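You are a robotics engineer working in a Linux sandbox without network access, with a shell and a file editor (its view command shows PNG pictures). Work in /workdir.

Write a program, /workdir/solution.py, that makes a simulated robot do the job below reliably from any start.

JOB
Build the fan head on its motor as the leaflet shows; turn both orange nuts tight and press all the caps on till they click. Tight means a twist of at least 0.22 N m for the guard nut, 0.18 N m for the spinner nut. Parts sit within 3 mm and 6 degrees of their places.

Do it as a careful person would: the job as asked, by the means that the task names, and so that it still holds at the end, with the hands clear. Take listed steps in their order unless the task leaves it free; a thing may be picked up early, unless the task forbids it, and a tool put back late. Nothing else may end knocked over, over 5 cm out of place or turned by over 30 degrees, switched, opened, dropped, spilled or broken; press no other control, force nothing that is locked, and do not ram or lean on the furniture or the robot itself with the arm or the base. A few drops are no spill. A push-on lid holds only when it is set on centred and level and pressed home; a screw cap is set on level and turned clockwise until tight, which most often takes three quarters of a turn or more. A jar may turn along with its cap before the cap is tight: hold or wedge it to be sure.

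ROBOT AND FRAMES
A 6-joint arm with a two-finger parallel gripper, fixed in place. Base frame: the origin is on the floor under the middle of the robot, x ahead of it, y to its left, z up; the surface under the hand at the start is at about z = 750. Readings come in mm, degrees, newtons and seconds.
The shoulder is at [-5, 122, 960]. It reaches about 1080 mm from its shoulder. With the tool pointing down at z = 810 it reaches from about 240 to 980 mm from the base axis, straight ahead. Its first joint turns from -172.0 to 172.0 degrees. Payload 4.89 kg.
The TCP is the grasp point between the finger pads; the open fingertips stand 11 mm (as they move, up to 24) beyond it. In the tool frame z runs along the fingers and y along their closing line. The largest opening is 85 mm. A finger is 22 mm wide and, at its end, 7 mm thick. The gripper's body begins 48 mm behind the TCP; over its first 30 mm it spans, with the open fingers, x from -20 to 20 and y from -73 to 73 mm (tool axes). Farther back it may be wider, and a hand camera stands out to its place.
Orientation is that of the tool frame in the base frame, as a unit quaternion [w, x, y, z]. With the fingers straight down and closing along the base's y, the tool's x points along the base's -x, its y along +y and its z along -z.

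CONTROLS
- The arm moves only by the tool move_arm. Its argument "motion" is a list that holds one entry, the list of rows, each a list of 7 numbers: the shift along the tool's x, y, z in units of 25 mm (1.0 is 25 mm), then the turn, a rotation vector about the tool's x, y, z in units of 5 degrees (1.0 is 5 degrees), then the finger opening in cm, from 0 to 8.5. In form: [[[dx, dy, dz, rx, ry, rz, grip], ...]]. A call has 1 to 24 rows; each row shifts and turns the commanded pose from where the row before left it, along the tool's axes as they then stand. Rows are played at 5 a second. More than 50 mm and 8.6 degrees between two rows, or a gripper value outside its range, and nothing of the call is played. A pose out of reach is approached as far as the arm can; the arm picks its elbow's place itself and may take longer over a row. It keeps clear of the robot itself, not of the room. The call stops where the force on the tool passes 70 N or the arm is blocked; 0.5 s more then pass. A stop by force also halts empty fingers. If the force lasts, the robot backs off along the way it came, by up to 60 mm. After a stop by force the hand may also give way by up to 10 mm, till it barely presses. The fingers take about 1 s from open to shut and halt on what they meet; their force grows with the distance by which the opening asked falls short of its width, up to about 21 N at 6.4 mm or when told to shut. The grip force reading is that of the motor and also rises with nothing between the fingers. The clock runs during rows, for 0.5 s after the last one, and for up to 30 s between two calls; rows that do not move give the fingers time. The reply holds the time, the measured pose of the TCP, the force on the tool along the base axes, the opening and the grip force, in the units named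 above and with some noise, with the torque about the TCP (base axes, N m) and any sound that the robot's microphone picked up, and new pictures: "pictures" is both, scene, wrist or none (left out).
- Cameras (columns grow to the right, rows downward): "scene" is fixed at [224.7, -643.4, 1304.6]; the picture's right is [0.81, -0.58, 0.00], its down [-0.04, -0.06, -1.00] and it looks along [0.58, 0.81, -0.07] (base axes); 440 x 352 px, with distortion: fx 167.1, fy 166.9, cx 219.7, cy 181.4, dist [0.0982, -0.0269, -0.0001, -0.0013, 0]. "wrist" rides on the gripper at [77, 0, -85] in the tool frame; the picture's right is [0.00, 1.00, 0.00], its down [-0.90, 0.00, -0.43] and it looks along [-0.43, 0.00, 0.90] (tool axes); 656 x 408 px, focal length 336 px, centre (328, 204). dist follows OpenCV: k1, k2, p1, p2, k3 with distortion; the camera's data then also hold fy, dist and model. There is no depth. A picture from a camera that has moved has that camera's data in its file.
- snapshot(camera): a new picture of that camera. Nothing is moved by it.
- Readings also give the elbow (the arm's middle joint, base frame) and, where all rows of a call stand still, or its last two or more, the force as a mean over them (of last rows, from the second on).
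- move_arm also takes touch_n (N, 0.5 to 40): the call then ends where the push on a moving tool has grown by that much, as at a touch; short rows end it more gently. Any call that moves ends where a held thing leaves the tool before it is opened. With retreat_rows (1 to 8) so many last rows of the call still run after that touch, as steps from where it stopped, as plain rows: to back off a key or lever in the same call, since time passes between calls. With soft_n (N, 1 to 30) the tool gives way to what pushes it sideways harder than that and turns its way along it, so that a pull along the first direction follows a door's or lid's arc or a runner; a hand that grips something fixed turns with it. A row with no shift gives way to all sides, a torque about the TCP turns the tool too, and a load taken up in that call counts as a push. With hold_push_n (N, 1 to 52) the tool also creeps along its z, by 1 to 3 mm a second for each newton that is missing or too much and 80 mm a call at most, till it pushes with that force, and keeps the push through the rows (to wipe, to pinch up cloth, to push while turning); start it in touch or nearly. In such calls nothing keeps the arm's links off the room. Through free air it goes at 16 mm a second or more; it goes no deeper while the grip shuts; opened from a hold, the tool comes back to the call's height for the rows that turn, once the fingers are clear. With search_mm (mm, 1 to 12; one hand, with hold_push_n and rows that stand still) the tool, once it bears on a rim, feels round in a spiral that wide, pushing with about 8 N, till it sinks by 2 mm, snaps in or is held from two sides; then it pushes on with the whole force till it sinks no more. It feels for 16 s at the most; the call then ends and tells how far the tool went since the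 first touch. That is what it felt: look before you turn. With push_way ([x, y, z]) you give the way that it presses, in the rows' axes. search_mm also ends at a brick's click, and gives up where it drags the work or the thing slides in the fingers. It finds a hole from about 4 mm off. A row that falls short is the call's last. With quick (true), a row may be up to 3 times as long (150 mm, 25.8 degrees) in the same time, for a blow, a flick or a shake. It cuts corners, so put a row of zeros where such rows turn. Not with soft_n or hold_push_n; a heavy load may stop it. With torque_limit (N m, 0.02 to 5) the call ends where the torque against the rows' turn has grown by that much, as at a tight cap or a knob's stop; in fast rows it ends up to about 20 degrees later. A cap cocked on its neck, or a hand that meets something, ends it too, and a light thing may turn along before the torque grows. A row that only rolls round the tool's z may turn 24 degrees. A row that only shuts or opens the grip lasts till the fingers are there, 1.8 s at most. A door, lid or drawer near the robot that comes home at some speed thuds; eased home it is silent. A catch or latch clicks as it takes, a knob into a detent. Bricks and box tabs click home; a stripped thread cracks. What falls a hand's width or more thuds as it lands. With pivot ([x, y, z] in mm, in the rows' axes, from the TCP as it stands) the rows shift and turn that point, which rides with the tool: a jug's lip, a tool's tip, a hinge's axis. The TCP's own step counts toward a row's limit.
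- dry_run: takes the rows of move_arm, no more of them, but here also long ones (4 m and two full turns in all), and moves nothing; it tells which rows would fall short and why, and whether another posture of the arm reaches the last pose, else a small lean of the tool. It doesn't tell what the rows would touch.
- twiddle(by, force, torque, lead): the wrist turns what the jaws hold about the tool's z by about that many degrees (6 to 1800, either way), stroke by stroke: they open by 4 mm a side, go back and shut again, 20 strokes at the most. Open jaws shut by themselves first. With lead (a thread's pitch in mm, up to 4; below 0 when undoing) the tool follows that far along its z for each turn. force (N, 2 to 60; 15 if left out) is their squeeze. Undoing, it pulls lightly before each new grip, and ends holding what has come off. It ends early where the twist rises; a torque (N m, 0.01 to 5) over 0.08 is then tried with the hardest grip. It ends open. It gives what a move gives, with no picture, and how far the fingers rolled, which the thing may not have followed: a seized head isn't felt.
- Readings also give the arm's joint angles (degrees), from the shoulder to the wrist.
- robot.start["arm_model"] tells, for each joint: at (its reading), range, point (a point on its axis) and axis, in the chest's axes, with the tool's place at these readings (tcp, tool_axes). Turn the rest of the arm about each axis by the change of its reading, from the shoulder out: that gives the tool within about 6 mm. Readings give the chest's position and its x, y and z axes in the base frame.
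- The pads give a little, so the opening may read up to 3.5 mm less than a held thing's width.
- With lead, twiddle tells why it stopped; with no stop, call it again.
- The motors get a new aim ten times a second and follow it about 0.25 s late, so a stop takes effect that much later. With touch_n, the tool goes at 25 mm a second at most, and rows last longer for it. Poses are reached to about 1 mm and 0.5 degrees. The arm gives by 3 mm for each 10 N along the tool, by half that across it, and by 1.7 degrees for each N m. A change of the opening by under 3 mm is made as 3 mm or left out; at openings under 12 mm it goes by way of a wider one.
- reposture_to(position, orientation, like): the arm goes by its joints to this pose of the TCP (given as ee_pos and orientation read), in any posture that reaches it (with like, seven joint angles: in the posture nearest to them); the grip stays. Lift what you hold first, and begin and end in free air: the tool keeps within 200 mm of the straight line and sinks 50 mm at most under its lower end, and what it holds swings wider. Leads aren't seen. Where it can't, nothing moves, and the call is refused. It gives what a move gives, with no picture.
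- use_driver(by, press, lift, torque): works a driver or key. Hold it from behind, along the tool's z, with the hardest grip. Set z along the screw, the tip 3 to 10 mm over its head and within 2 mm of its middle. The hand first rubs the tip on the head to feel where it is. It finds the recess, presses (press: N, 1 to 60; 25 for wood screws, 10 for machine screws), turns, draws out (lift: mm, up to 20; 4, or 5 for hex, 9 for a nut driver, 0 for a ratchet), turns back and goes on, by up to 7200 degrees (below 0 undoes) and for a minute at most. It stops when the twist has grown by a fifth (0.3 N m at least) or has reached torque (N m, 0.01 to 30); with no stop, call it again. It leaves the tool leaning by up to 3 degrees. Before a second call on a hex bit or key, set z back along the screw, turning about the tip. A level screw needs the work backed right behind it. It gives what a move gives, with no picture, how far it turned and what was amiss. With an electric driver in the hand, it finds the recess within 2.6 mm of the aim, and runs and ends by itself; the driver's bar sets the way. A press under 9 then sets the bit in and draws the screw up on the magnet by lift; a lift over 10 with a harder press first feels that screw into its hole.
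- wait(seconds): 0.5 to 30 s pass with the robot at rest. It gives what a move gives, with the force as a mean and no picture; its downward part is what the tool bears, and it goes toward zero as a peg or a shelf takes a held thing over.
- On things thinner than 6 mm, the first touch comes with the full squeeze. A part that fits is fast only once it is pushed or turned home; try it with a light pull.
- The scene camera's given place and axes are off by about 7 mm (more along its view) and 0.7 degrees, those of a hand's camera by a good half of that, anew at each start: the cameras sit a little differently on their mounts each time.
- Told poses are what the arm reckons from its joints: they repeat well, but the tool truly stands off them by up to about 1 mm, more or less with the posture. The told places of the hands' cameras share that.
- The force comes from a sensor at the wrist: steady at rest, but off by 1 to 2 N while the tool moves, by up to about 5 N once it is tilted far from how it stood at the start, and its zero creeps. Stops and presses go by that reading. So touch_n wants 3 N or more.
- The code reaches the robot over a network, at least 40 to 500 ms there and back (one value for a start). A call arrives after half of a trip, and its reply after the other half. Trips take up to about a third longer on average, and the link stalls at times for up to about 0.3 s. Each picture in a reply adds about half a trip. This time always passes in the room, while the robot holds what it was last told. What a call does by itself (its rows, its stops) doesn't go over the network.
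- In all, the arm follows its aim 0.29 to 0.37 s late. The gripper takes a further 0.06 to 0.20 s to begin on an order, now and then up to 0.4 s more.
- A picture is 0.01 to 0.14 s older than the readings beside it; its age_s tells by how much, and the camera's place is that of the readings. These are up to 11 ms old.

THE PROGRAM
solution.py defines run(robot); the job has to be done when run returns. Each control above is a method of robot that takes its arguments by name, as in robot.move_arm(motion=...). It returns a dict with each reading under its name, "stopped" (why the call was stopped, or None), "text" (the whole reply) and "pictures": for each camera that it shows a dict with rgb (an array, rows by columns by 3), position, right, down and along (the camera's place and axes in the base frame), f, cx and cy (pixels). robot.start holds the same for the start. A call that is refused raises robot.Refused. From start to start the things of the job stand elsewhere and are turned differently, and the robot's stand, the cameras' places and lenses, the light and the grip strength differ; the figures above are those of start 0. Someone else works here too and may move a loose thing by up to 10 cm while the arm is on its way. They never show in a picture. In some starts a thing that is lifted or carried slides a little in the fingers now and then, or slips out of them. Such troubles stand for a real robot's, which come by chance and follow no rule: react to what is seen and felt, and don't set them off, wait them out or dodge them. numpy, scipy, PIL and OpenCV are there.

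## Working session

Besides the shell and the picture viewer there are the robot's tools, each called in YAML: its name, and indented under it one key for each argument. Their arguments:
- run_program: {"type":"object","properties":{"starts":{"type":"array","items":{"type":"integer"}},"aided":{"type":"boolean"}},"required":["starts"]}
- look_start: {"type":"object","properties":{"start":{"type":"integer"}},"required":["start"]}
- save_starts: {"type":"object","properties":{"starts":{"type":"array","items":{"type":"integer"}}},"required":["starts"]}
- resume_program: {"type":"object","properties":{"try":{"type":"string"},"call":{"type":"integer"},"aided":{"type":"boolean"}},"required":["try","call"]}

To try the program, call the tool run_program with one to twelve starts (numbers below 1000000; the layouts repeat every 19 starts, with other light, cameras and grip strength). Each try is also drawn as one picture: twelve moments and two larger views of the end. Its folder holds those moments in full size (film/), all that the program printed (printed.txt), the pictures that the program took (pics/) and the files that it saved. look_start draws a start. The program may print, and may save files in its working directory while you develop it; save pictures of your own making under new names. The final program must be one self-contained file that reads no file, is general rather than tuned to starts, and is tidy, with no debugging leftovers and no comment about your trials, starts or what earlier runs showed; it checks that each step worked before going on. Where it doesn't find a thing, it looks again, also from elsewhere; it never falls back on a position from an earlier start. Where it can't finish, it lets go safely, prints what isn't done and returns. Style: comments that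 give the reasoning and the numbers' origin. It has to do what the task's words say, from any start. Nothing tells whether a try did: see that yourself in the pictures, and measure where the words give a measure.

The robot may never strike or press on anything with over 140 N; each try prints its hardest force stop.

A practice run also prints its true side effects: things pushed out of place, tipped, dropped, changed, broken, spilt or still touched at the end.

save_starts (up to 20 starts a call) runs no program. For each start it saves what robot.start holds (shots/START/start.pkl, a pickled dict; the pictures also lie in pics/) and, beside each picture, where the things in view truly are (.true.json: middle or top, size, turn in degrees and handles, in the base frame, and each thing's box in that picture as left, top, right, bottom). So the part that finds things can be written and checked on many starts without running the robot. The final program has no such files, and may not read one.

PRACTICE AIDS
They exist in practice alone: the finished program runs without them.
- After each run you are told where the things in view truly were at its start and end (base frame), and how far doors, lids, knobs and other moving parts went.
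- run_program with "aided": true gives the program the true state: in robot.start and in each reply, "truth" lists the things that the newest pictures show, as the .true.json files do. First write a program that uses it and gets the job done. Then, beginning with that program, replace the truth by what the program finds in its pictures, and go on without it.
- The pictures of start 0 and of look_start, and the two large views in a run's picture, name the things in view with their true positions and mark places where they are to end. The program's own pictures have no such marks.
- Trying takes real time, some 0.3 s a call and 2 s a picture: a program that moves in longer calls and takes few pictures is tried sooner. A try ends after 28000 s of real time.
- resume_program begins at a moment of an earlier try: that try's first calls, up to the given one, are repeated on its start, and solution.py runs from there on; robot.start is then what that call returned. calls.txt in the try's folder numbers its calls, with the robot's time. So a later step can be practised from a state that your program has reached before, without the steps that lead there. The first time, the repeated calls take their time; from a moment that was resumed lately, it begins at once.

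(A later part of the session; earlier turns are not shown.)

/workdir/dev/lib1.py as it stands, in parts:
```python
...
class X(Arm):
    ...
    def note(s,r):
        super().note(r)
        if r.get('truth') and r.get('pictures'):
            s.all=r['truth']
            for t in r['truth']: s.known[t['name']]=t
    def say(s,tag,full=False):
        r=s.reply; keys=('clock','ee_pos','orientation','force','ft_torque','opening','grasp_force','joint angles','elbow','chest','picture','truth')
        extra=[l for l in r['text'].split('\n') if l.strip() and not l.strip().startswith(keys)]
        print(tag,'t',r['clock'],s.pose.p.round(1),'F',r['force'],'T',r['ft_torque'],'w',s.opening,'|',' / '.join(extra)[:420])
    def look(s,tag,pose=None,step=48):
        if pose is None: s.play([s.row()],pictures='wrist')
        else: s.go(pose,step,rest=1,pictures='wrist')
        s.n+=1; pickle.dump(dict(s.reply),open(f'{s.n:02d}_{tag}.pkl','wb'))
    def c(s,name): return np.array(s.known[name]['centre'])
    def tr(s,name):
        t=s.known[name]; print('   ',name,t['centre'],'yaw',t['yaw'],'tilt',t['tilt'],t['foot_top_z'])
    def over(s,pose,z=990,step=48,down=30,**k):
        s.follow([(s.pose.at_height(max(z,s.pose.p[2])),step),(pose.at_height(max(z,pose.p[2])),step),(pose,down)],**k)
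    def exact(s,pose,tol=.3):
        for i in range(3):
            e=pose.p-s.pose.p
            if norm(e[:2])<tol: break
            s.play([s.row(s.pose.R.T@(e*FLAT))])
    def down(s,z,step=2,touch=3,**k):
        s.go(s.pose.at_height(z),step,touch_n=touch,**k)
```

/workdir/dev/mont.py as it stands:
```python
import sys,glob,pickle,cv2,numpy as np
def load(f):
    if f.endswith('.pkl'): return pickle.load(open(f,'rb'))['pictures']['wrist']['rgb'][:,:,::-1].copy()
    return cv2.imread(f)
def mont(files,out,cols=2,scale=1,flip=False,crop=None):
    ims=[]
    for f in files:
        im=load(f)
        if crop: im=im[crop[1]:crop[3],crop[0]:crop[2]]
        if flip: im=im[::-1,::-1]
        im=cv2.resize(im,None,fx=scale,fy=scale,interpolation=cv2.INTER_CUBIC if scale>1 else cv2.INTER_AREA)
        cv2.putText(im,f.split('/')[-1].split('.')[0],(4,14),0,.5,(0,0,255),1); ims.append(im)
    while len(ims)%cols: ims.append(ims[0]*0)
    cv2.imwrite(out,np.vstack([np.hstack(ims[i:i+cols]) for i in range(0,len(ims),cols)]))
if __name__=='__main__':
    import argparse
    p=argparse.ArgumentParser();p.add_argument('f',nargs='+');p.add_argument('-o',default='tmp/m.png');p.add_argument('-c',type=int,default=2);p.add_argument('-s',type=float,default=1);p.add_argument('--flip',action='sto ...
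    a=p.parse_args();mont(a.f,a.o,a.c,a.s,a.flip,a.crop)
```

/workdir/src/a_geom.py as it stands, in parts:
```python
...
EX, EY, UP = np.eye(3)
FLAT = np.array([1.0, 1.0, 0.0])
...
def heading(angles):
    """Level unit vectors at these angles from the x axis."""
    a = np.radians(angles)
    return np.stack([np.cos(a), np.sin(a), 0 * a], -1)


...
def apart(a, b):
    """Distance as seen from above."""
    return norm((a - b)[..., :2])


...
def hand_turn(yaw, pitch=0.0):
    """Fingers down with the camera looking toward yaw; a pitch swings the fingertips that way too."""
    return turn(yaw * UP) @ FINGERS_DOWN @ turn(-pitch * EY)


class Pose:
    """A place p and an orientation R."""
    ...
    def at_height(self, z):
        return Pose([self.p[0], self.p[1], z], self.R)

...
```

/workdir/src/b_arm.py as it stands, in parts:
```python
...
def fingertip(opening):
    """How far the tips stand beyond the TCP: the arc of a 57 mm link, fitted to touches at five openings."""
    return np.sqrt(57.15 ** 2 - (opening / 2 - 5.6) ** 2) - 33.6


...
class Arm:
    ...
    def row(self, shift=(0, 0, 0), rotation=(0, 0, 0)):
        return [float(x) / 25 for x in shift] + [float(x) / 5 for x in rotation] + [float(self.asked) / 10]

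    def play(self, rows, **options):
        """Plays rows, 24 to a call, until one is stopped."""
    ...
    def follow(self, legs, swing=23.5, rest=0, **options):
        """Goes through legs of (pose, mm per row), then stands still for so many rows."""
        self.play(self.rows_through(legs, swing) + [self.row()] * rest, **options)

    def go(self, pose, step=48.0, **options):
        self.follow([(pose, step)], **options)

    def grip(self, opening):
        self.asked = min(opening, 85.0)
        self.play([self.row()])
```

```bash
cd /workdir && cat runs/013_start0/printed.txt | head -20 | cut -c1-300; cat runs/013_start0/calls.txt | cut -c1-250 | sed -n 25,45p; python3 dev/mont.py runs/013_start0/{07,08,09,10,11,14,18,19}*.pkl -o tmp/m.png -c 2
```

```text
guard washer grip t 44.8 [607.9 552.3 785.4] F [0.1, 0.2, 0.3] T [-0.05, 0.03, -0.02] w 49.9 | mean force: [-0.02, 0.34, 0.17] / joints allow a turn about the tool's z of: [180.0, -160.0]
    guard washer [669.0, 393.0, 916.0] yaw -135.0 tilt 1 [914.0, 918.0]
down t 58.6 [668.6 391.8 871. ] F [0.5, 0.0, 0.6] T [0.0, 0.04, -0.01] w 49.9 | joints allow a turn about the tool's z of: [100.0, -240.0] / stopped in row 12: the force on the tool changed by as much as was asked; the commanded pose now lies on the row's line, as far along as the tool got
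    guard washer [668.0, 393.0, 854.0] yaw -135.0 tilt 1 [852.0, 857.0]
    guard washer [668.0, 393.0, 852.0] yaw -135.0 tilt 0 [851.0, 854.0]
guard nut grip t 72.1 [547.7 490.2 784.8] F [-0.2, -0.1, 0.2] T [0.01, -0.03, -0.02] w 49.9 | mean force: [-0.17, -0.21, 0.17] / joints allow a turn about the tool's z of: [270.0, -70.0]
    guard nut [669.0, 393.0, 920.0] yaw -45.0 tilt 0 [913.0, 927.0]
down t 82.2 [668.3 391.7 887.6] F [0.6, 0.2, 0.8] T [-0.01, 0.05, -0.02] w 49.9 | joints allow a turn about the tool's z of: [280.0, -60.0] / stopped in row 8: the force on the tool changed by as much as was asked; the commanded pose now lies on the row's line, as far along as the tool got
    guard nut [668.0, 392.0, 868.0] yaw -45.0 tilt 0 [861.0, 875.0]
twiddle t 151.2 [667.5 392.3 884.9] F [0.8, -0.4, 0.2] T [0.05, 0.11, 0.0] w 73.9 | mean force: [0.7, -0.32, 0.0] / fingers rolled: 1160.0 / strokes: 7
    guard nut [668.0, 392.0, 864.0] yaw -124.0 tilt 0 [857.0, 871.0]
    motor housing [668.0, 392.0, 833.0] yaw -45.0 tilt 0 [758.0, 908.0]
twiddle t 219.9 [667.8 392.6 882.5] F [0.5, -0.2, -0.3] T [0.02, 0.1, -0.01] w 73.9 | mean force: [0.85, -0.11, -0.22] / fingers rolled: 900.0 / strokes: 6
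    guard nut [668.0, 392.0, 861.0] yaw 57.0 tilt 0 [854.0, 868.0]
    motor housing [668.0, 392.0, 833.0] yaw -45.0 tilt 0 [758.0, 908.0]
    guard nut [668.0, 392.0, 861.0] yaw 57.0 tilt 0 [854.0, 868.0]
drive collar grip t 233.1 [499.7 442.3 788.8] F [0.1, 0.6, 0.0] T [-0.02, 0.08, -0.02] w 18.8 | mean force: [0.3, 0.38, -0.08] / joints allow a turn about the tool's z of: [180.0, -160.0]
    drive collar [668.0, 392.0, 918.0] yaw -46.0 tilt 0 [915.0, 921.0]
down t 248.2 [669.3 393.6 892.6] F [0.4, 0.0, 0.3] T [0.01, 0.06, -0.01] w 18.8 | joints allow a turn about the tool's z of: [190.0, -150.0] / stopped in row 1: the force on the tool changed by as much as was asked; the commanded pose now lies on the row's line, as far along as the tool got
    drive collar [669.0, 392.0, 873.0] yaw -46.0 tilt 0 [870.0, 876.0]
25 53.7 s move_arm
26 55.4 s move_arm
27 58.6 s move_arm
28 59.5 s move_arm
29 61.0 s move_arm
30 62.7 s move_arm
31 67.8 s move_arm
32 68.7 s move_arm
33 70.1 s move_arm
34 72.1 s move_arm
35 76.3 s move_arm
36 77.3 s move_arm
37 78.3 s move_arm
38 80.1 s move_arm
39 82.2 s move_arm
40 83.2 s move_arm
41 151.2 s twiddle
42 153.2 s move_arm
43 219.9 s twiddle
44 221.3 s move_arm
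45 222.5 s move_arm
```

View /workdir/tmp/m.png

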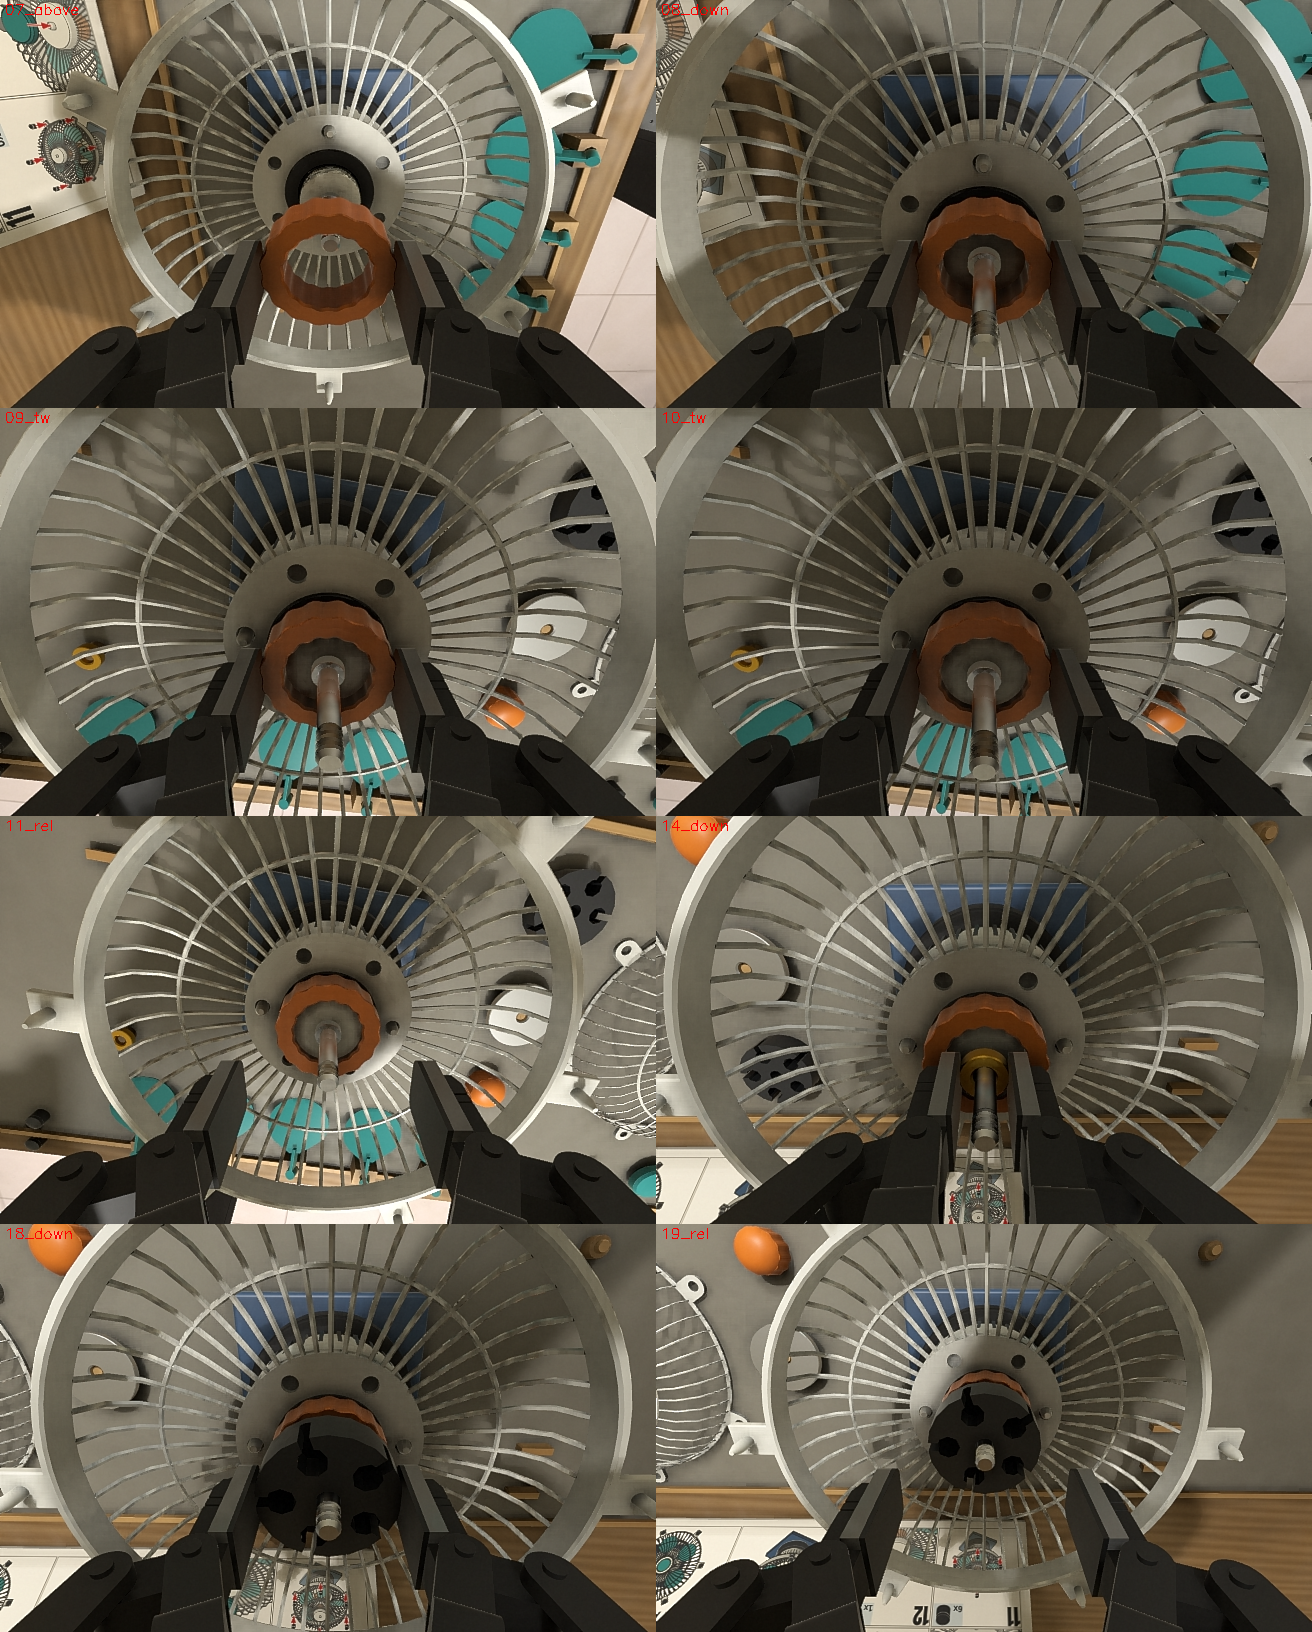

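```bash
cd /workdir && python3 - <<'EOF'
import pickle
d=pickle.load(open('runs/013_start0/09_tw.pkl','rb')); print(d['text']); print(d.keys())
EOF
cat > dev/expC.py <<'EOF'
def move(a,M,name,w,tipz,bottom,seat,yaw=45,yaw2=45,clear=14,ent=None,zs=945,top=914,pitch=0,P=None):
    P=a.c(name)*FLAT if P is None else P; a.asked=min(85,w+clear)
    g=Pose(P+(tipz+fingertip(w))*UP,hand_turn(yaw,pitch))
    a.over(g+25*UP,zs); a.look('pre'); a.go(g,10); a.grip(0); a.say(name+' grip')
    dz=g.p[2]-bottom
    a.follow([(g+15*UP,8),(g.at_height(zs),30),(Pose(M+zs*UP,hand_turn(yaw2,pitch)),30),(Pose(M+(top+dz)*UP,hand_turn(yaw2,pitch)),10)]); a.look('above')
    fix=lambda:a.known.update({name:min([t for t in a.all if t['name']==name]+[a.known[name]],key=lambda t:apart(np.array(t['centre']),M))})
    fix(); a.tr(name)
    a.exact(a.pose+(M-a.c(name))*FLAT)
    if ent: a.go(a.pose.at_height(ent+dz),10)
    a.down(seat+dz-3,2,3); a.say('down'); a.look('down'); fix(); a.tr(name)
    return fix
def run(robot):
    a=X(robot); M=np.array([668.5,392.4,0])
    a.look('all',Pose(M-150*Vv+1100*UP,hand_turn(45)))
    move(a,M,'clamp disc',52,765.5,767,892,-45,-45)
    a.grip(62); a.look('rel',a.pose+40*UP,10); a.tr('clamp disc')
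    move(a,M,'spinner nut',29,762,758,897,135,170)
    for i in range(8):
        a.asked=0
        a.play([a.row(rotation=(0,0,12))]*24,torque_limit=.1); a.say('stroke')
        if a.stopped: break
        a.asked=38; a.play([a.row()]+[a.row(rotation=(0,0,-24))]*12+[a.row((0,0,1))],pictures='wrist'); a.tr('spinner nut'); a.grip(0)
    a.look('tight'); a.say('t'); a.tr('spinner nut')
    for i in range(8):
        if abs(a.reply['ft_torque'][2])>.3: break
        a.play([a.row(rotation=(0,0,4)),a.row()]); print(a.reply['joint angles'][6],a.reply['ft_torque'],a.reply.get('sound'))
    a.look('tight'); a.tr('spinner nut'); a.tr('vane hub')
    a.note(robot.twiddle(by=60,torque=.25,lead=1.25)); print(a.reply['text'],list(a.reply))
    a.grip(42); a.look('rel',a.pose+40*UP,10); a.tr('spinner nut')
    a.known['front guard']=dict(centre=[885.,168,786])
    move(a,M,'front guard',50,799,758,887,10,40,zs=990,top=925)
    a.grip(62); a.look('rel',a.pose+40*UP,10); a.tr('front guard')
    for P,ang,own in (((765,65,0),-105,True),((363,431,0),-165,False)):
        T=M+111.3*heading(ang); a.known['rim cap']=dict(centre=P)
        fix=move(a,T,'rim cap',14,763,758,890,45,ang+180,zs=960,top=905,P=np.array(P,float))
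        if not own:
            a.grip(24); a.go(a.pose+22*UP,10); a.grip(0); a.look('rel'); fix(); a.tr('rim cap'); a.down(920)
        a.say('touch')
        a.down(a.pose.p[2]-20,2,30); a.say('press'); print(list(a.reply))
        a.grip(24); a.look('rel',a.pose+30*UP,10); fix(); a.tr('rim cap')
    a.known['hub cap']=dict(centre=[810.,18,769])
    fix=move(a,M,'hub cap',38,765.5,764,938,45,45,zs=990,top=950)
    a.down(a.pose.p[2]-20,2,30); a.say('press')
    a.grip(50); a.look('rel',a.pose+30*UP,10); a.tr('hub cap')
EOF
cat src/a_geom.py src/b_arm.py dev/lib1.py dev/expC.py > solution.py
```

```text
clock: 153.2
ee_pos: [667.5, 392.3, 885.0]
orientation: [0.009, 0.887, 0.462, -0.003]
force: [0.7, -0.2, 0.1]
mean force: [0.72, -0.38, 0.04]
ft_torque: [0.03, 0.1, 0.0]
opening: 49.9
grasp_force: 20.9
joint angles: [22.5, 37.6, 0.0, 78.0, 115.3, 91.0, 147.5]
elbow: [297.0, 106.2, 1297.1]
joints allow a turn about the tool's z of: [20.0, -320.0]
chest position: [0.0, -0.1, 960.1]
chest axes: [[1.0, 0.0, 0.0], [0.0, 1.0, 0.0], [0.0, 0.0, 1.0]]
dict_keys(['stopped', 'text', 'clock', 'ee_pos', 'orientation', 'force', 'mean force', 'ft_torque', 'opening', 'grasp_force', 'joint angles', 'elbow', "joints allow a turn about the tool's z of", 'chest position', 'chest axes', 'truth', 'pictures'])
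```

resume_program:
  try: "013_start0"
  call: 58
  aided: true

```text
start 0: the program ran to its end; ended at 539 s after 117 calls; force stops 0; side effects: none; picture: runs/014_start0/film.png
truly, at the start (base frame, mm): rear guard middle [444.0, 610.0, 784.0], turned -15.0 degrees; guard washer middle [608.0, 552.0, 768.0], turned -45.0 degrees; drive collar middle [499.0, 442.0, 769.0], turned -45.0 degrees; vane hub middle [827.0, 332.0, 766.0], turned -45.0 degrees; fan vane middle [454.0, 376.0, 775.0], turned 45.0 degrees; fan vane middle [504.0, 327.0, 775.0], turned 45.0 degrees; fan vane middle [553.0, 277.0, 775.0], turned 45.0 degrees; fan vane middle [603.0, 228.0, 775.0], turned 45.0 degrees; fan vane middle [652.0, 178.0, 775.0], turned 45.0 degrees; clamp disc middle [771.0, 276.0, 769.0], turned -45.0 degrees; front guard middle [885.0, 168.0, 786.0], turned -15.0 degrees; guard nut middle [548.0, 491.0, 765.0], turned -45.0 degrees; spinner nut middle [719.0, 224.0, 769.0], turned -45.0 degrees; rim cap middle [637.0, 101.0, 757.0], turned 23.0 degrees; rim cap middle [707.0, 69.0, 765.0], turned -77.0 degrees; rim cap middle [765.0, 65.0, 765.0], turned -45.0 degrees
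truly, at the end (base frame, mm): rear guard middle [668.0, 393.0, 874.0], turned 16.0 degrees; guard washer middle [668.0, 393.0, 852.0], turned -134.0 degrees; vane hub middle [827.0, 332.0, 766.0], turned -45.0 degrees; fan vane middle [453.0, 377.0, 773.0], turned 45.0 degrees; fan vane middle [503.0, 328.0, 773.0], turned 45.0 degrees; fan vane middle [552.0, 278.0, 773.0], turned 45.0 degrees; fan vane middle [602.0, 229.0, 773.0], turned 45.0 degrees; fan vane middle [651.0, 179.0, 773.0], turned 45.0 degrees; clamp disc middle [668.0, 393.0, 878.0], turned -41.0 degrees; front guard middle [669.0, 393.0, 916.0], turned 17.0 degrees; guard nut middle [668.0, 393.0, 861.0], turned 57.0 degrees; rim cap middle [562.0, 362.0, 898.0], turned -125.0 degrees; rim cap middle [642.0, 285.0, 898.0], turned -39.0 degrees; hub cap middle [669.0, 393.0, 944.0], turned -45.0 degrees; motor housing middle [668.0, 393.0, 833.0], turned -45.0 degrees; fan head tray middle [636.0, 361.0, 764.0], turned -45.0 degrees
w 13.6 | mean force: [0.77, 1.03, 0.29] / joints allow a turn about the tool's z of: [180.0, -170.0]
    rim cap [561.0, 364.0, 914.0] yaw -126.0 tilt 1 [907.0, 921.0]
down t 497.8 [561.  363.2 919.6] F [0.6, 1.1, 1.0] T [-0.13, 0.08, -0.01] w 13.6 | joints allow a turn about the tool's z of: [160.0, -180.0] / stopped in row 10: the force on the tool changed by as much as was asked; the commanded pose now lies on the row's line, as far along as the tool got
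    rim cap [561.0, 363.0, 899.0] yaw -126.0 tilt 1 [892.0, 906.0]
    rim cap [561.0, 363.0, 899.0] yaw -126.0 tilt 0 [892.0, 906.0]
touch t 506.1 [560.7 363.6 928.9] F [1.0, 0.6, 1.0] T [-0.12, 0.1, -0.03] w 0.0 | joints allow a turn about the tool's z of: [160.0, -180.0] / stopped in row 9: the force on the tool changed by as much as was asked; the commanded pose now lies on the row's line, as far along as the tool got
press t 508.6 [560.6 363.6 927.8] F [0.7, 0.7, 3.6] T [-0.09, 0.1, -0.03] w 0.0 | joints allow a turn about the tool's z of: [160.0, -180.0] / heard: snap / stopped in row 10: the force on the tool changed by as much as was asked; the commanded pose now lies on the row's line, as far along as the tool got
['stopped', 'text', 'clock', 'ee_pos', 'orientation', 'force', 'ft_torque', 'opening', 'grasp_force', 'joint angles', 'elbow', "joints allow a turn about the tool's z of", 'chest position', 'chest axes', 'heard', 'stopped in row 10', 'truth', 'pictures']
    rim cap [562.0, 362.0, 898.0] yaw -125.0 tilt 0 [891.0, 905.0]
hub cap grip t 521.2 [809.9  18.3 787.8] F [0.6, 0.7, 0.3] T [-0.13, 0.06, -0.01] w 38.0 | mean force: [0.46, 0.78, 0.52] / joints allow a turn about the tool's z of: [220.0, -120.0]
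    hub cap [666.0, 390.0, 955.0] yaw -45.0 tilt 0 [949.0, 960.0]
down t 532.2 [669.2 393.3 964.1] F [0.9, 0.4, 0.7] T [-0.08, 0.13, -0.01] w 38.0 | joints allow a turn about the tool's z of: [190.0, -150.0] / stopped in row 7: the force on the tool changed by as much as was asked; the commanded pose now lies on the row's line, as far along as the tool got
    hub cap [669.0, 393.0, 946.0] yaw -45.0 tilt 0 [940.0, 951.0]
press t 536.2 [669.2 393.7 960.6] F [0.7, 0.7, 2.5] T [-0.06, 0.16, -0.02] w 38.0 | joints allow a turn about the tool's z of: [190.0, -150.0] / heard: snap / stopped in row 10: the force on the tool changed by as much as was asked; the commanded pose now lies on the row's line, as far along as the tool got
    hub cap [669.0, 393.0, 944.0] yaw -45.0 tilt 0 [939.0, 950.0]
```

```bash
cd /workdir && sed -e 's/joints allow[^/]*//' -e 's/the commanded pose.*//' runs/014_start0/printed.txt | head -75 | cut -c1-260; sed -n 38,62p runs/014_start0/calls.txt | tr '\n' ';'
```

```text
clamp disc grip t 257.4 [771.  276.  785.2] F [0.4, 0.2, 0.2] T [-0.06, 0.07, -0.02] w 51.9 | mean force: [0.41, -0.16, -0.05] / 
    clamp disc [668.0, 394.0, 917.0] yaw -40.0 tilt 1 [914.0, 920.0]
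down t 269.1 [668.5 391.7 908.5] F [0.3, -0.4, -0.2] T [0.03, 0.06, 0.0] w 51.6 | 
    clamp disc [669.0, 392.0, 893.0] yaw -40.0 tilt 1 [890.0, 896.0]
    clamp disc [668.0, 392.0, 878.0] yaw -41.0 tilt 0 [876.0, 881.0]
spinner nut grip t 282.0 [719.2 224.  785.1] F [0.8, 0.0, 0.5] T [0.0, 0.14, -0.01] w 29.9 | mean force: [0.61, -0.05, 0.45] / 
    spinner nut [668.0, 393.0, 924.0] yaw -10.0 tilt 0 [913.0, 935.0]
down t 292.2 [668.4 392.5 931.6] F [0.8, -0.2, 0.6] T [-0.04, 0.06, -0.02] w 29.9 | / stopped in row 6: the force on the tool changed by as much as was asked; 
    spinner nut [668.0, 392.0, 915.0] yaw -10.0 tilt 0 [904.0, 926.0]
stroke t 301.6 [668.1 393.  930.8] F [0.4, -0.5, -3.4] T [0.07, 0.04, 0.01] w 29.9 | 
    spinner nut [668.0, 392.0, 914.0] yaw 62.0 tilt 0 [903.0, 925.0]
stroke t 315.1 [667.9 392.7 929.8] F [0.4, 0.4, -2.7] T [-0.03, 0.11, -0.04] w 29.3 | 
    spinner nut [668.0, 393.0, 913.0] yaw 136.0 tilt 0 [902.0, 924.0]
stroke t 328.7 [667.8 393.2 928.5] F [0.6, 0.0, -0.5] T [0.07, 0.15, 0.0] w 29.9 | 
    spinner nut [668.0, 393.0, 912.0] yaw -152.0 tilt 0 [901.0, 923.0]
stroke t 343.0 [667.8 393.2 927.9] F [0.5, -0.4, -2.1] T [0.03, 0.16, -0.01] w 29.3 | 
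    spinner nut [668.0, 393.0, 911.0] yaw -75.0 tilt 0 [900.0, 922.0]
stroke t 358.6 [668.1 393.  926.8] F [0.8, -0.5, -2.7] T [0.06, 0.11, 0.0] w 29.6 | 
    spinner nut [668.0, 393.0, 910.0] yaw -4.0 tilt 0 [899.0, 921.0]
stroke t 371.1 [667.9 392.9 925.4] F [1.1, -0.3, -3.0] T [0.04, 0.15, -0.03] w 29.6 | 
    spinner nut [668.0, 393.0, 909.0] yaw 71.0 tilt 0 [898.0, 920.0]
stroke t 384.0 [668.1 393.1 924.8] F [0.8, -0.1, -2.7] T [-0.05, 0.09, 0.01] w 29.3 | 
    spinner nut [668.0, 393.0, 908.0] yaw 141.0 tilt 0 [897.0, 919.0]
stroke t 392.6 [668.4 393.1 925.1] F [2.3, 0.3, -0.5] T [0.04, 0.0, -0.05] w 29.3 | / stopped in row 14: the torque grew by the amount asked; 
t t 393.6 [668.4 393.1 925.1] F [3.7, 0.6, -0.5] T [0.09, 0.16, -0.06] w 29.3 | mean force: [3.3, 0.47, -0.35] / 
    spinner nut [668.0, 393.0, 908.0] yaw 17.0 tilt 0 [897.0, 919.0]
-8.2 [0.04, 0.06, 0.05] None
-4.5 [0.03, 0.1, 0.08] None
-0.6 [-0.01, 0.1, 0.09] None
3.9 [-0.11, 0.13, 0.09] None
7.7 [-0.01, 0.06, 0.18] None
11.6 [-0.07, 0.12, 0.25] None
15.7 [0.02, 0.14, 0.24] None
19.4 [-0.05, 0.13, 0.23] None
    spinner nut [668.0, 393.0, 908.0] yaw -11.0 tilt 0 [897.0, 919.0]
    vane hub [827.0, 332.0, 766.0] yaw -45.0 tilt 0 [758.0, 774.0]
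clock: 421.6
ee_pos: [668.0, 392.6, 925.0]
orientation: [-0.001, 0.482, 0.876, -0.002]
force: [0.7, 0.4, 0.2]
mean force: [0.49, 0.24, 0.11]
ft_torque: [-0.08, 0.13, -0.02]
opening: 44.4
grasp_force: 0.0
joint angles: [22.2, 35.4, 0.0, 75.4, 110.5, 90.1, 79.8]
elbow: [285.1, 99.8, 1306.1]
chest position: [0.0, -0.1, 960.1]
chest axes: [[1.0, 0.0, 0.0], [0.0, 1.0, 0.0], [0.0, 0.0, 1.0]]
fingers rolled: 60.0
strokes: 3 ['stopped', 'text', 'clock', 'ee_pos', 'orientation', 'force', 'mean force', 'ft_torque', 'opening', 'grasp_force', 'joint angles', 'elbow', 'chest position', 'chest axes', 'fingers rolled', 'strokes', 'truth', 'pictures']
    spinner nut [668.0, 393.0, 908.0] yaw -11.0 tilt 0 [897.0, 919.0]
front guard grip t 433.9 [885.1 168.5 819.7] F [0.1, -0.2, 0.4] T [-0.22, 0.07, -0.06] w 49.6 | mean force: [0.5, 0.3, 0.23] / 
    front guard [669.0, 393.0, 953.0] yaw 15.0 tilt 0 [923.0, 982.0]
down t 446.1 [668.9 392.8 949.7] F [1.0, 0.6, 0.6] T [-0.07, 0.14, 0.0] w 49.6 | / stopped in row 21: the force on the tool changed by as much as was asked; 
    front guard [669.0, 393.0, 916.0] yaw 15.0 tilt 0 [888.0, 945.0]
    front guard [669.0, 393.0, 916.0] yaw 15.0 tilt 0 [888.0, 945.0]
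rim cap grip t 459.1 [765.   64.2 786.6] F [0.5, 0.2, -0.3] T [-0.04, 0.1, -0.03] w 13.6 | mean force: [0.53, 0.33, -0.18] / 
    rim cap [641.0, 287.0, 912.0] yaw -41.0 tilt 1 [905.0, 919.0]
down t 470.6 [638.6 284.4 920.2] F [0.6, 0.7, 1.4] T [-0.09, 0.08, 0.02] w 13.3 | / stopped in row 9: the force on the tool changed by as much as was asked; 
    rim cap [639.0, 285.0, 899.0] yaw -41.0 tilt 1 [892.0, 906.0]
touch t 471.6 [638.5 284.4 920.3] F [0.7, 0.7, 1.1] T [-0.1, 0.13, 0.01] w 13.3 | mean force: [0.75, 0.73, 1.1] / 
press t 474.4 [638.9 284.6 913.3] F [-4.4, -0.5, 27.6] T [-0.17, 0.2, 0.0] w 13.3 | / heard: snap
['stopped', 'text', 'clock', 'ee_pos', 'orientation', 'force', 'ft_torque', 'opening', 'grasp_force', 'joint angles', 'elbow', "
    rim cap [640.0, 285.0, 898.0] yaw -40.0 tilt 0 [891.0, 905.0]
rim cap grip t 486.1 [362.9 430.3 786.2] F [0.7, 1.2, 0.3] T [-0.18, 0.11, 0.01] w 13.6 | mean force: [0.77, 1.03, 0.29] / 
    rim cap [561.0, 364.0, 914.0] yaw -126.0 tilt 1 [907.0, 921.0]
down t 497.8 [561.  363.2 919.6] F [0.6, 1.1, 1.0] T [-0.13, 0.08, -0.01] w 13.6 | / stopped in row 10: the force on the tool changed by as much as was asked; 
    rim cap [561.0, 363.0, 899.0] yaw -126.0 tilt 1 [892.0, 906.0]
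    rim cap [561.0, 363.0, 899.0] yaw -126.0 tilt 0 [892.0, 906.0]
touch t 506.1 [560.7 363.6 928.9] F [1.0, 0.6, 1.0] T [-0.12, 0.1, -0.03] w 0.0 | / stopped in row 9: the force on the tool changed by as much as was asked; 
press t 508.6 [560.6 363.6 927.8] F [0.7, 0.7, 3.6] T [-0.09, 0.1, -0.03] w 0.0 | / heard: snap / stopped in row 10: the force on the tool changed by as much as was asked; 
['stopped', 'text', 'clock', 'ee_pos', 'orientation', 'force', 'ft_torque', 'opening', 'grasp_force', 'joint angles', 'elbow', "
    rim cap [562.0, 362.0, 898.0] yaw -125.0 tilt 0 [891.0, 905.0]
hub cap grip t 521.2 [809.9  18.3 787.8] F [0.6, 0.7, 0.3] T [-0.13, 0.06, -0.01] w 38.0 | mean force: [0.46, 0.78, 0.52] / 
    hub cap [666.0, 390.0, 955.0] yaw -45.0 tilt 0 [949.0, 960.0]
38 80.1 s move_arm;39 82.2 s move_arm;40 83.2 s move_arm;41 151.2 s twiddle;42 153.2 s move_arm;43 219.9 s twiddle;44 221.3 s move_arm;45 222.5 s move_arm;46 224.3 s move_arm;47 229.1 s move_arm;48 230.1 s move_arm;49 231.5 s move_arm;50 233.1 s move_arm;51 237.5 s move_arm;52 238.4 s move_arm;53 239.6 s move_arm;54 240.5 s move_arm;55 241.5 s move_arm;56 243.3 s move_arm;57 244.5 s move_arm;58 245.5 s move_arm;59 247.9 s move_arm;60 253.0 s move_arm;61 253.9 s move_arm;62 255.3 s move_arm;
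```

View /workdir/runs/014_start0/film.png

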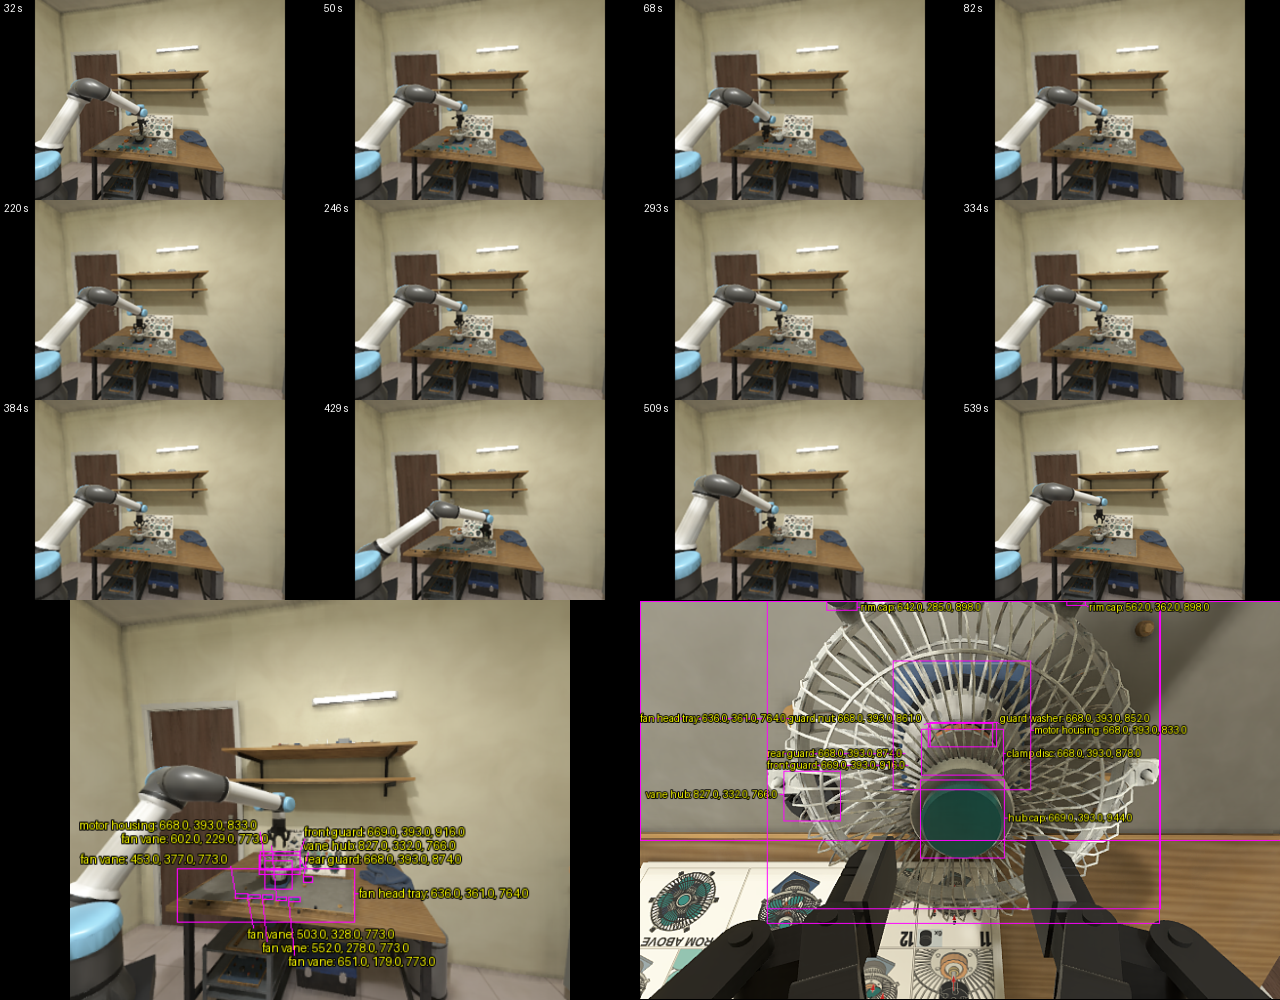

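```bash
cd /workdir && tail -3 runs/013_start0/calls.txt; ls runs/006_start0/*.pkl runs/010_start0/*.pkl | xargs -n1 basename | tr '\n' ' '; ls runs/005_start0/*.pkl | xargs -n1 basename | tr '\n' ' '; python3 dev/mont.py runs/006_start0/vane*.pkl runs/005_start0/vane*.pkl runs/010_start0/vane*.pkl -o tmp/m.png -c 3 -s .75
```

```text
71 274.3 s move_arm
72 275.8 s move_arm
73 277.5 s move_arm
vane_01.pkl vane_02.pkl vane_03.pkl vane_04.pkl vane_05.pkl vane_06.pkl vane_07.pkl vane_08.pkl vane_09.pkl vane_10.pkl wait_11.pkl wait_12.pkl wait_13.pkl wait_14.pkl wait_15.pkl wait_16.pkl wait_17.pkl wait_18.pkl nut_06.pkl nut_07.pkl rear_01.pkl rear_02.pkl rear_03.pkl washer_04.pkl washer_05.pkl cap_25.pkl cap_26.pkl cap_27.pkl collar_19.pkl collar_20.pkl collar_21.pkl disc_31.pkl disc_32.pkl disc_33.pkl front_40.pkl front_41.pkl front_42.pkl front_43.pkl hub_34.pkl hub_35.pkl hub_36.pkl hubcap_37.pkl hubcap_38.pkl hubcap_39.pkl motor_01.pkl motor_02.pkl motor_03.pkl motor_04.pkl motor_05.pkl motor_06.pkl nut_16.pkl nut_17.pkl nut_18.pkl rear_07.pkl rear_08.pkl rear_09.pkl rear_10.pkl rear_11.pkl rear_12.pkl spin_28.pkl spin_29.pkl spin_30.pkl vane_22.pkl vane_23.pkl vane_24.pkl washer_13.pkl washer_14.pkl washer_15.pkl Traceback (most recent call last):
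  File "/workdir/dev/mont.py", line 18, in <module>
    a=p.parse_args();mont(a.f,a.o,a.c,a.s,a.flip,a.crop)
                     ~~~~^^^^^^^^^^^^^^^^^^^^^^^^^^^^^^^
  File "/workdir/dev/mont.py", line 8, in mont
    im=load(f)
  File "/workdir/dev/mont.py", line 3, in load
    if f.endswith('.pkl'): return pickle.load(open(f,'rb'))['pictures']['wrist']['rgb'][:,:,::-1].copy()
                                              ~~~~^^^^^^^^
FileNotFoundError: [Errno 2] No such file or directory: 'runs/010_start0/vane*.pkl'
```

View /workdir/tmp/m.png

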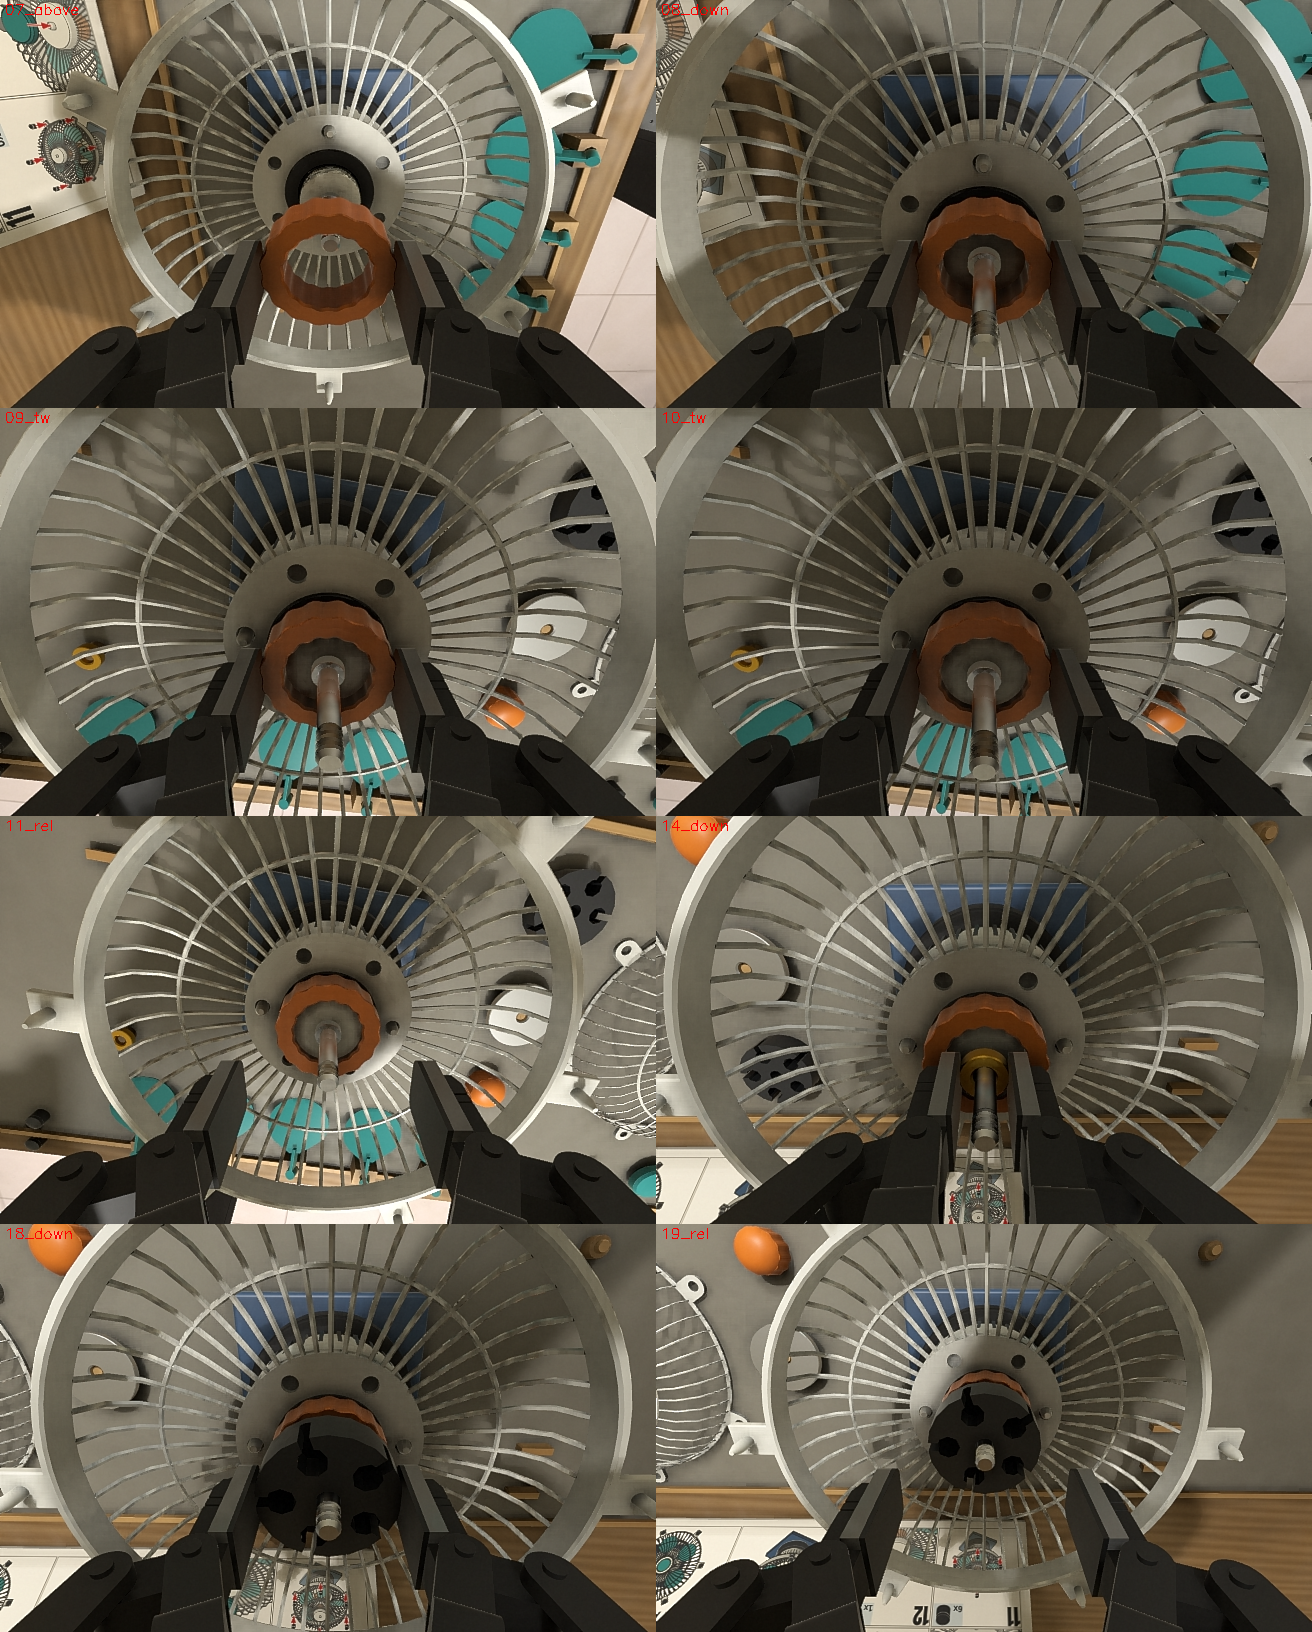

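```bash
cd /workdir && python3 - <<'EOF'
import pickle,glob
for f in sorted(glob.glob('runs/013_start0/*.pkl'))+sorted(glob.glob('runs/014_start0/*.pkl')):
    d=pickle.load(open(f,'rb')); v=[(t['tilt'],t['foot_top_z']) for t in d['truth'] if t['name']=='fan vane']
    if v: print(f[-14:],d['clock'],v[:2])
EOF
python3 dev/mont.py runs/006_start0/vane_0[1-9].pkl runs/005_start0/vane*.pkl -o tmp/m.png -c 3 -s 1 --crop 110 20 546 340
```

```text
rt0/01_all.pkl 36.2 [(12, [756.0, 794.0]), (12, [756.0, 794.0])]
rt0/02_pre.pkl 41.4 [(12, [756.0, 794.0]), (12, [756.0, 794.0])]
0/03_above.pkl 50.7 [(13, [756.0, 794.0]), (13, [756.0, 794.0])]
t0/04_down.pkl 59.5 [(30, [741.0, 806.0]), (28, [742.0, 804.0])]
rt0/05_rel.pkl 62.7 [(30, [741.0, 806.0]), (28, [742.0, 804.0])]
rt0/06_pre.pkl 68.7 [(30, [741.0, 806.0]), (28, [742.0, 804.0])]
0/07_above.pkl 77.3 [(30, [741.0, 805.0]), (28, [742.0, 804.0])]
t0/08_down.pkl 83.2 [(29, [741.0, 805.0]), (28, [742.0, 804.0])]
art0/09_tw.pkl 153.2 [(28, [742.0, 804.0]), (28, [742.0, 804.0])]
art0/10_tw.pkl 221.3 [(28, [742.0, 804.0]), (28, [742.0, 804.0])]
rt0/11_rel.pkl 224.3 [(28, [742.0, 804.0]), (28, [742.0, 804.0])]
rt0/12_pre.pkl 230.1 [(28, [742.0, 804.0]), (28, [742.0, 804.0])]
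0/13_above.pkl 238.4 [(28, [742.0, 804.0]), (28, [742.0, 804.0])]
t0/14_down.pkl 249.2 [(28, [742.0, 804.0]), (28, [742.0, 804.0])]
rt0/15_rel.pkl 252.6 [(28, [742.0, 804.0]), (28, [742.0, 804.0])]
rt0/16_pre.pkl 257.0 [(28, [742.0, 804.0]), (28, [742.0, 804.0])]
0/17_above.pkl 265.6 [(28, [742.0, 804.0]), (28, [742.0, 804.0])]
t0/18_down.pkl 274.3 [(28, [742.0, 804.0]), (28, [742.0, 804.0])]
rt0/19_rel.pkl 277.5 [(28, [742.0, 804.0]), (28, [742.0, 804.0])]
rt0/01_all.pkl 247.9 [(28, [742.0, 804.0]), (28, [742.0, 804.0])]
rt0/02_pre.pkl 253.9 [(28, [742.0, 804.0]), (28, [742.0, 804.0])]
0/03_above.pkl 262.8 [(28, [742.0, 804.0]), (28, [742.0, 804.0])]
t0/04_down.pkl 270.1 [(28, [742.0, 804.0]), (28, [742.0, 804.0])]
rt0/05_rel.pkl 273.2 [(28, [742.0, 804.0]), (28, [742.0, 804.0])]
rt0/06_pre.pkl 279.2 [(28, [742.0, 804.0]), (28, [742.0, 804.0])]
0/07_above.pkl 287.4 [(28, [742.0, 804.0]), (28, [742.0, 804.0])]
t0/08_down.pkl 293.2 [(28, [742.0, 804.0]), (28, [742.0, 804.0])]
0/09_tight.pkl 393.6 [(28, [742.0, 804.0]), (28, [742.0, 804.0])]
0/10_tight.pkl 404.8 [(28, [742.0, 804.0]), (28, [742.0, 804.0])]
rt0/11_rel.pkl 424.9 [(28, [742.0, 804.0]), (28, [742.0, 804.0])]
rt0/12_pre.pkl 430.3 [(28, [742.0, 804.0]), (28, [742.0, 804.0])]
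0/13_above.pkl 440.1 [(28, [742.0, 804.0]), (28, [742.0, 804.0])]
t0/14_down.pkl 447.1 [(28, [742.0, 804.0]), (28, [742.0, 804.0])]
rt0/15_rel.pkl 450.3 [(28, [742.0, 804.0]), (28, [742.0, 804.0])]
rt0/16_pre.pkl 456.1 [(28, [742.0, 804.0]), (28, [742.0, 804.0])]
0/17_above.pkl 465.2 [(28, [742.0, 804.0]), (28, [742.0, 804.0])]
t0/18_down.pkl 471.6 [(28, [742.0, 804.0]), (28, [742.0, 804.0])]
rt0/19_rel.pkl 478.2 [(28, [742.0, 804.0]), (28, [742.0, 804.0])]
rt0/20_pre.pkl 483.3 [(28, [742.0, 804.0]), (28, [742.0, 804.0])]
0/21_above.pkl 492.0 [(28, [742.0, 804.0]), (28, [742.0, 804.0])]
t0/22_down.pkl 498.7 [(28, [742.0, 804.0]), (28, [742.0, 804.0])]
rt0/23_rel.pkl 503.6 [(28, [742.0, 804.0]), (28, [742.0, 804.0])]
rt0/24_rel.pkl 511.6 [(28, [742.0, 804.0]), (28, [742.0, 804.0])]
rt0/25_pre.pkl 517.8 [(28, [742.0, 804.0]), (28, [742.0, 804.0])]
0/26_above.pkl 529.1 [(28, [742.0, 804.0]), (28, [742.0, 804.0])]
t0/27_down.pkl 533.2 [(28, [742.0, 804.0]), (28, [742.0, 804.0])]
rt0/28_rel.pkl 538.9 [(28, [742.0, 804.0]), (28, [742.0, 804.0])]
```

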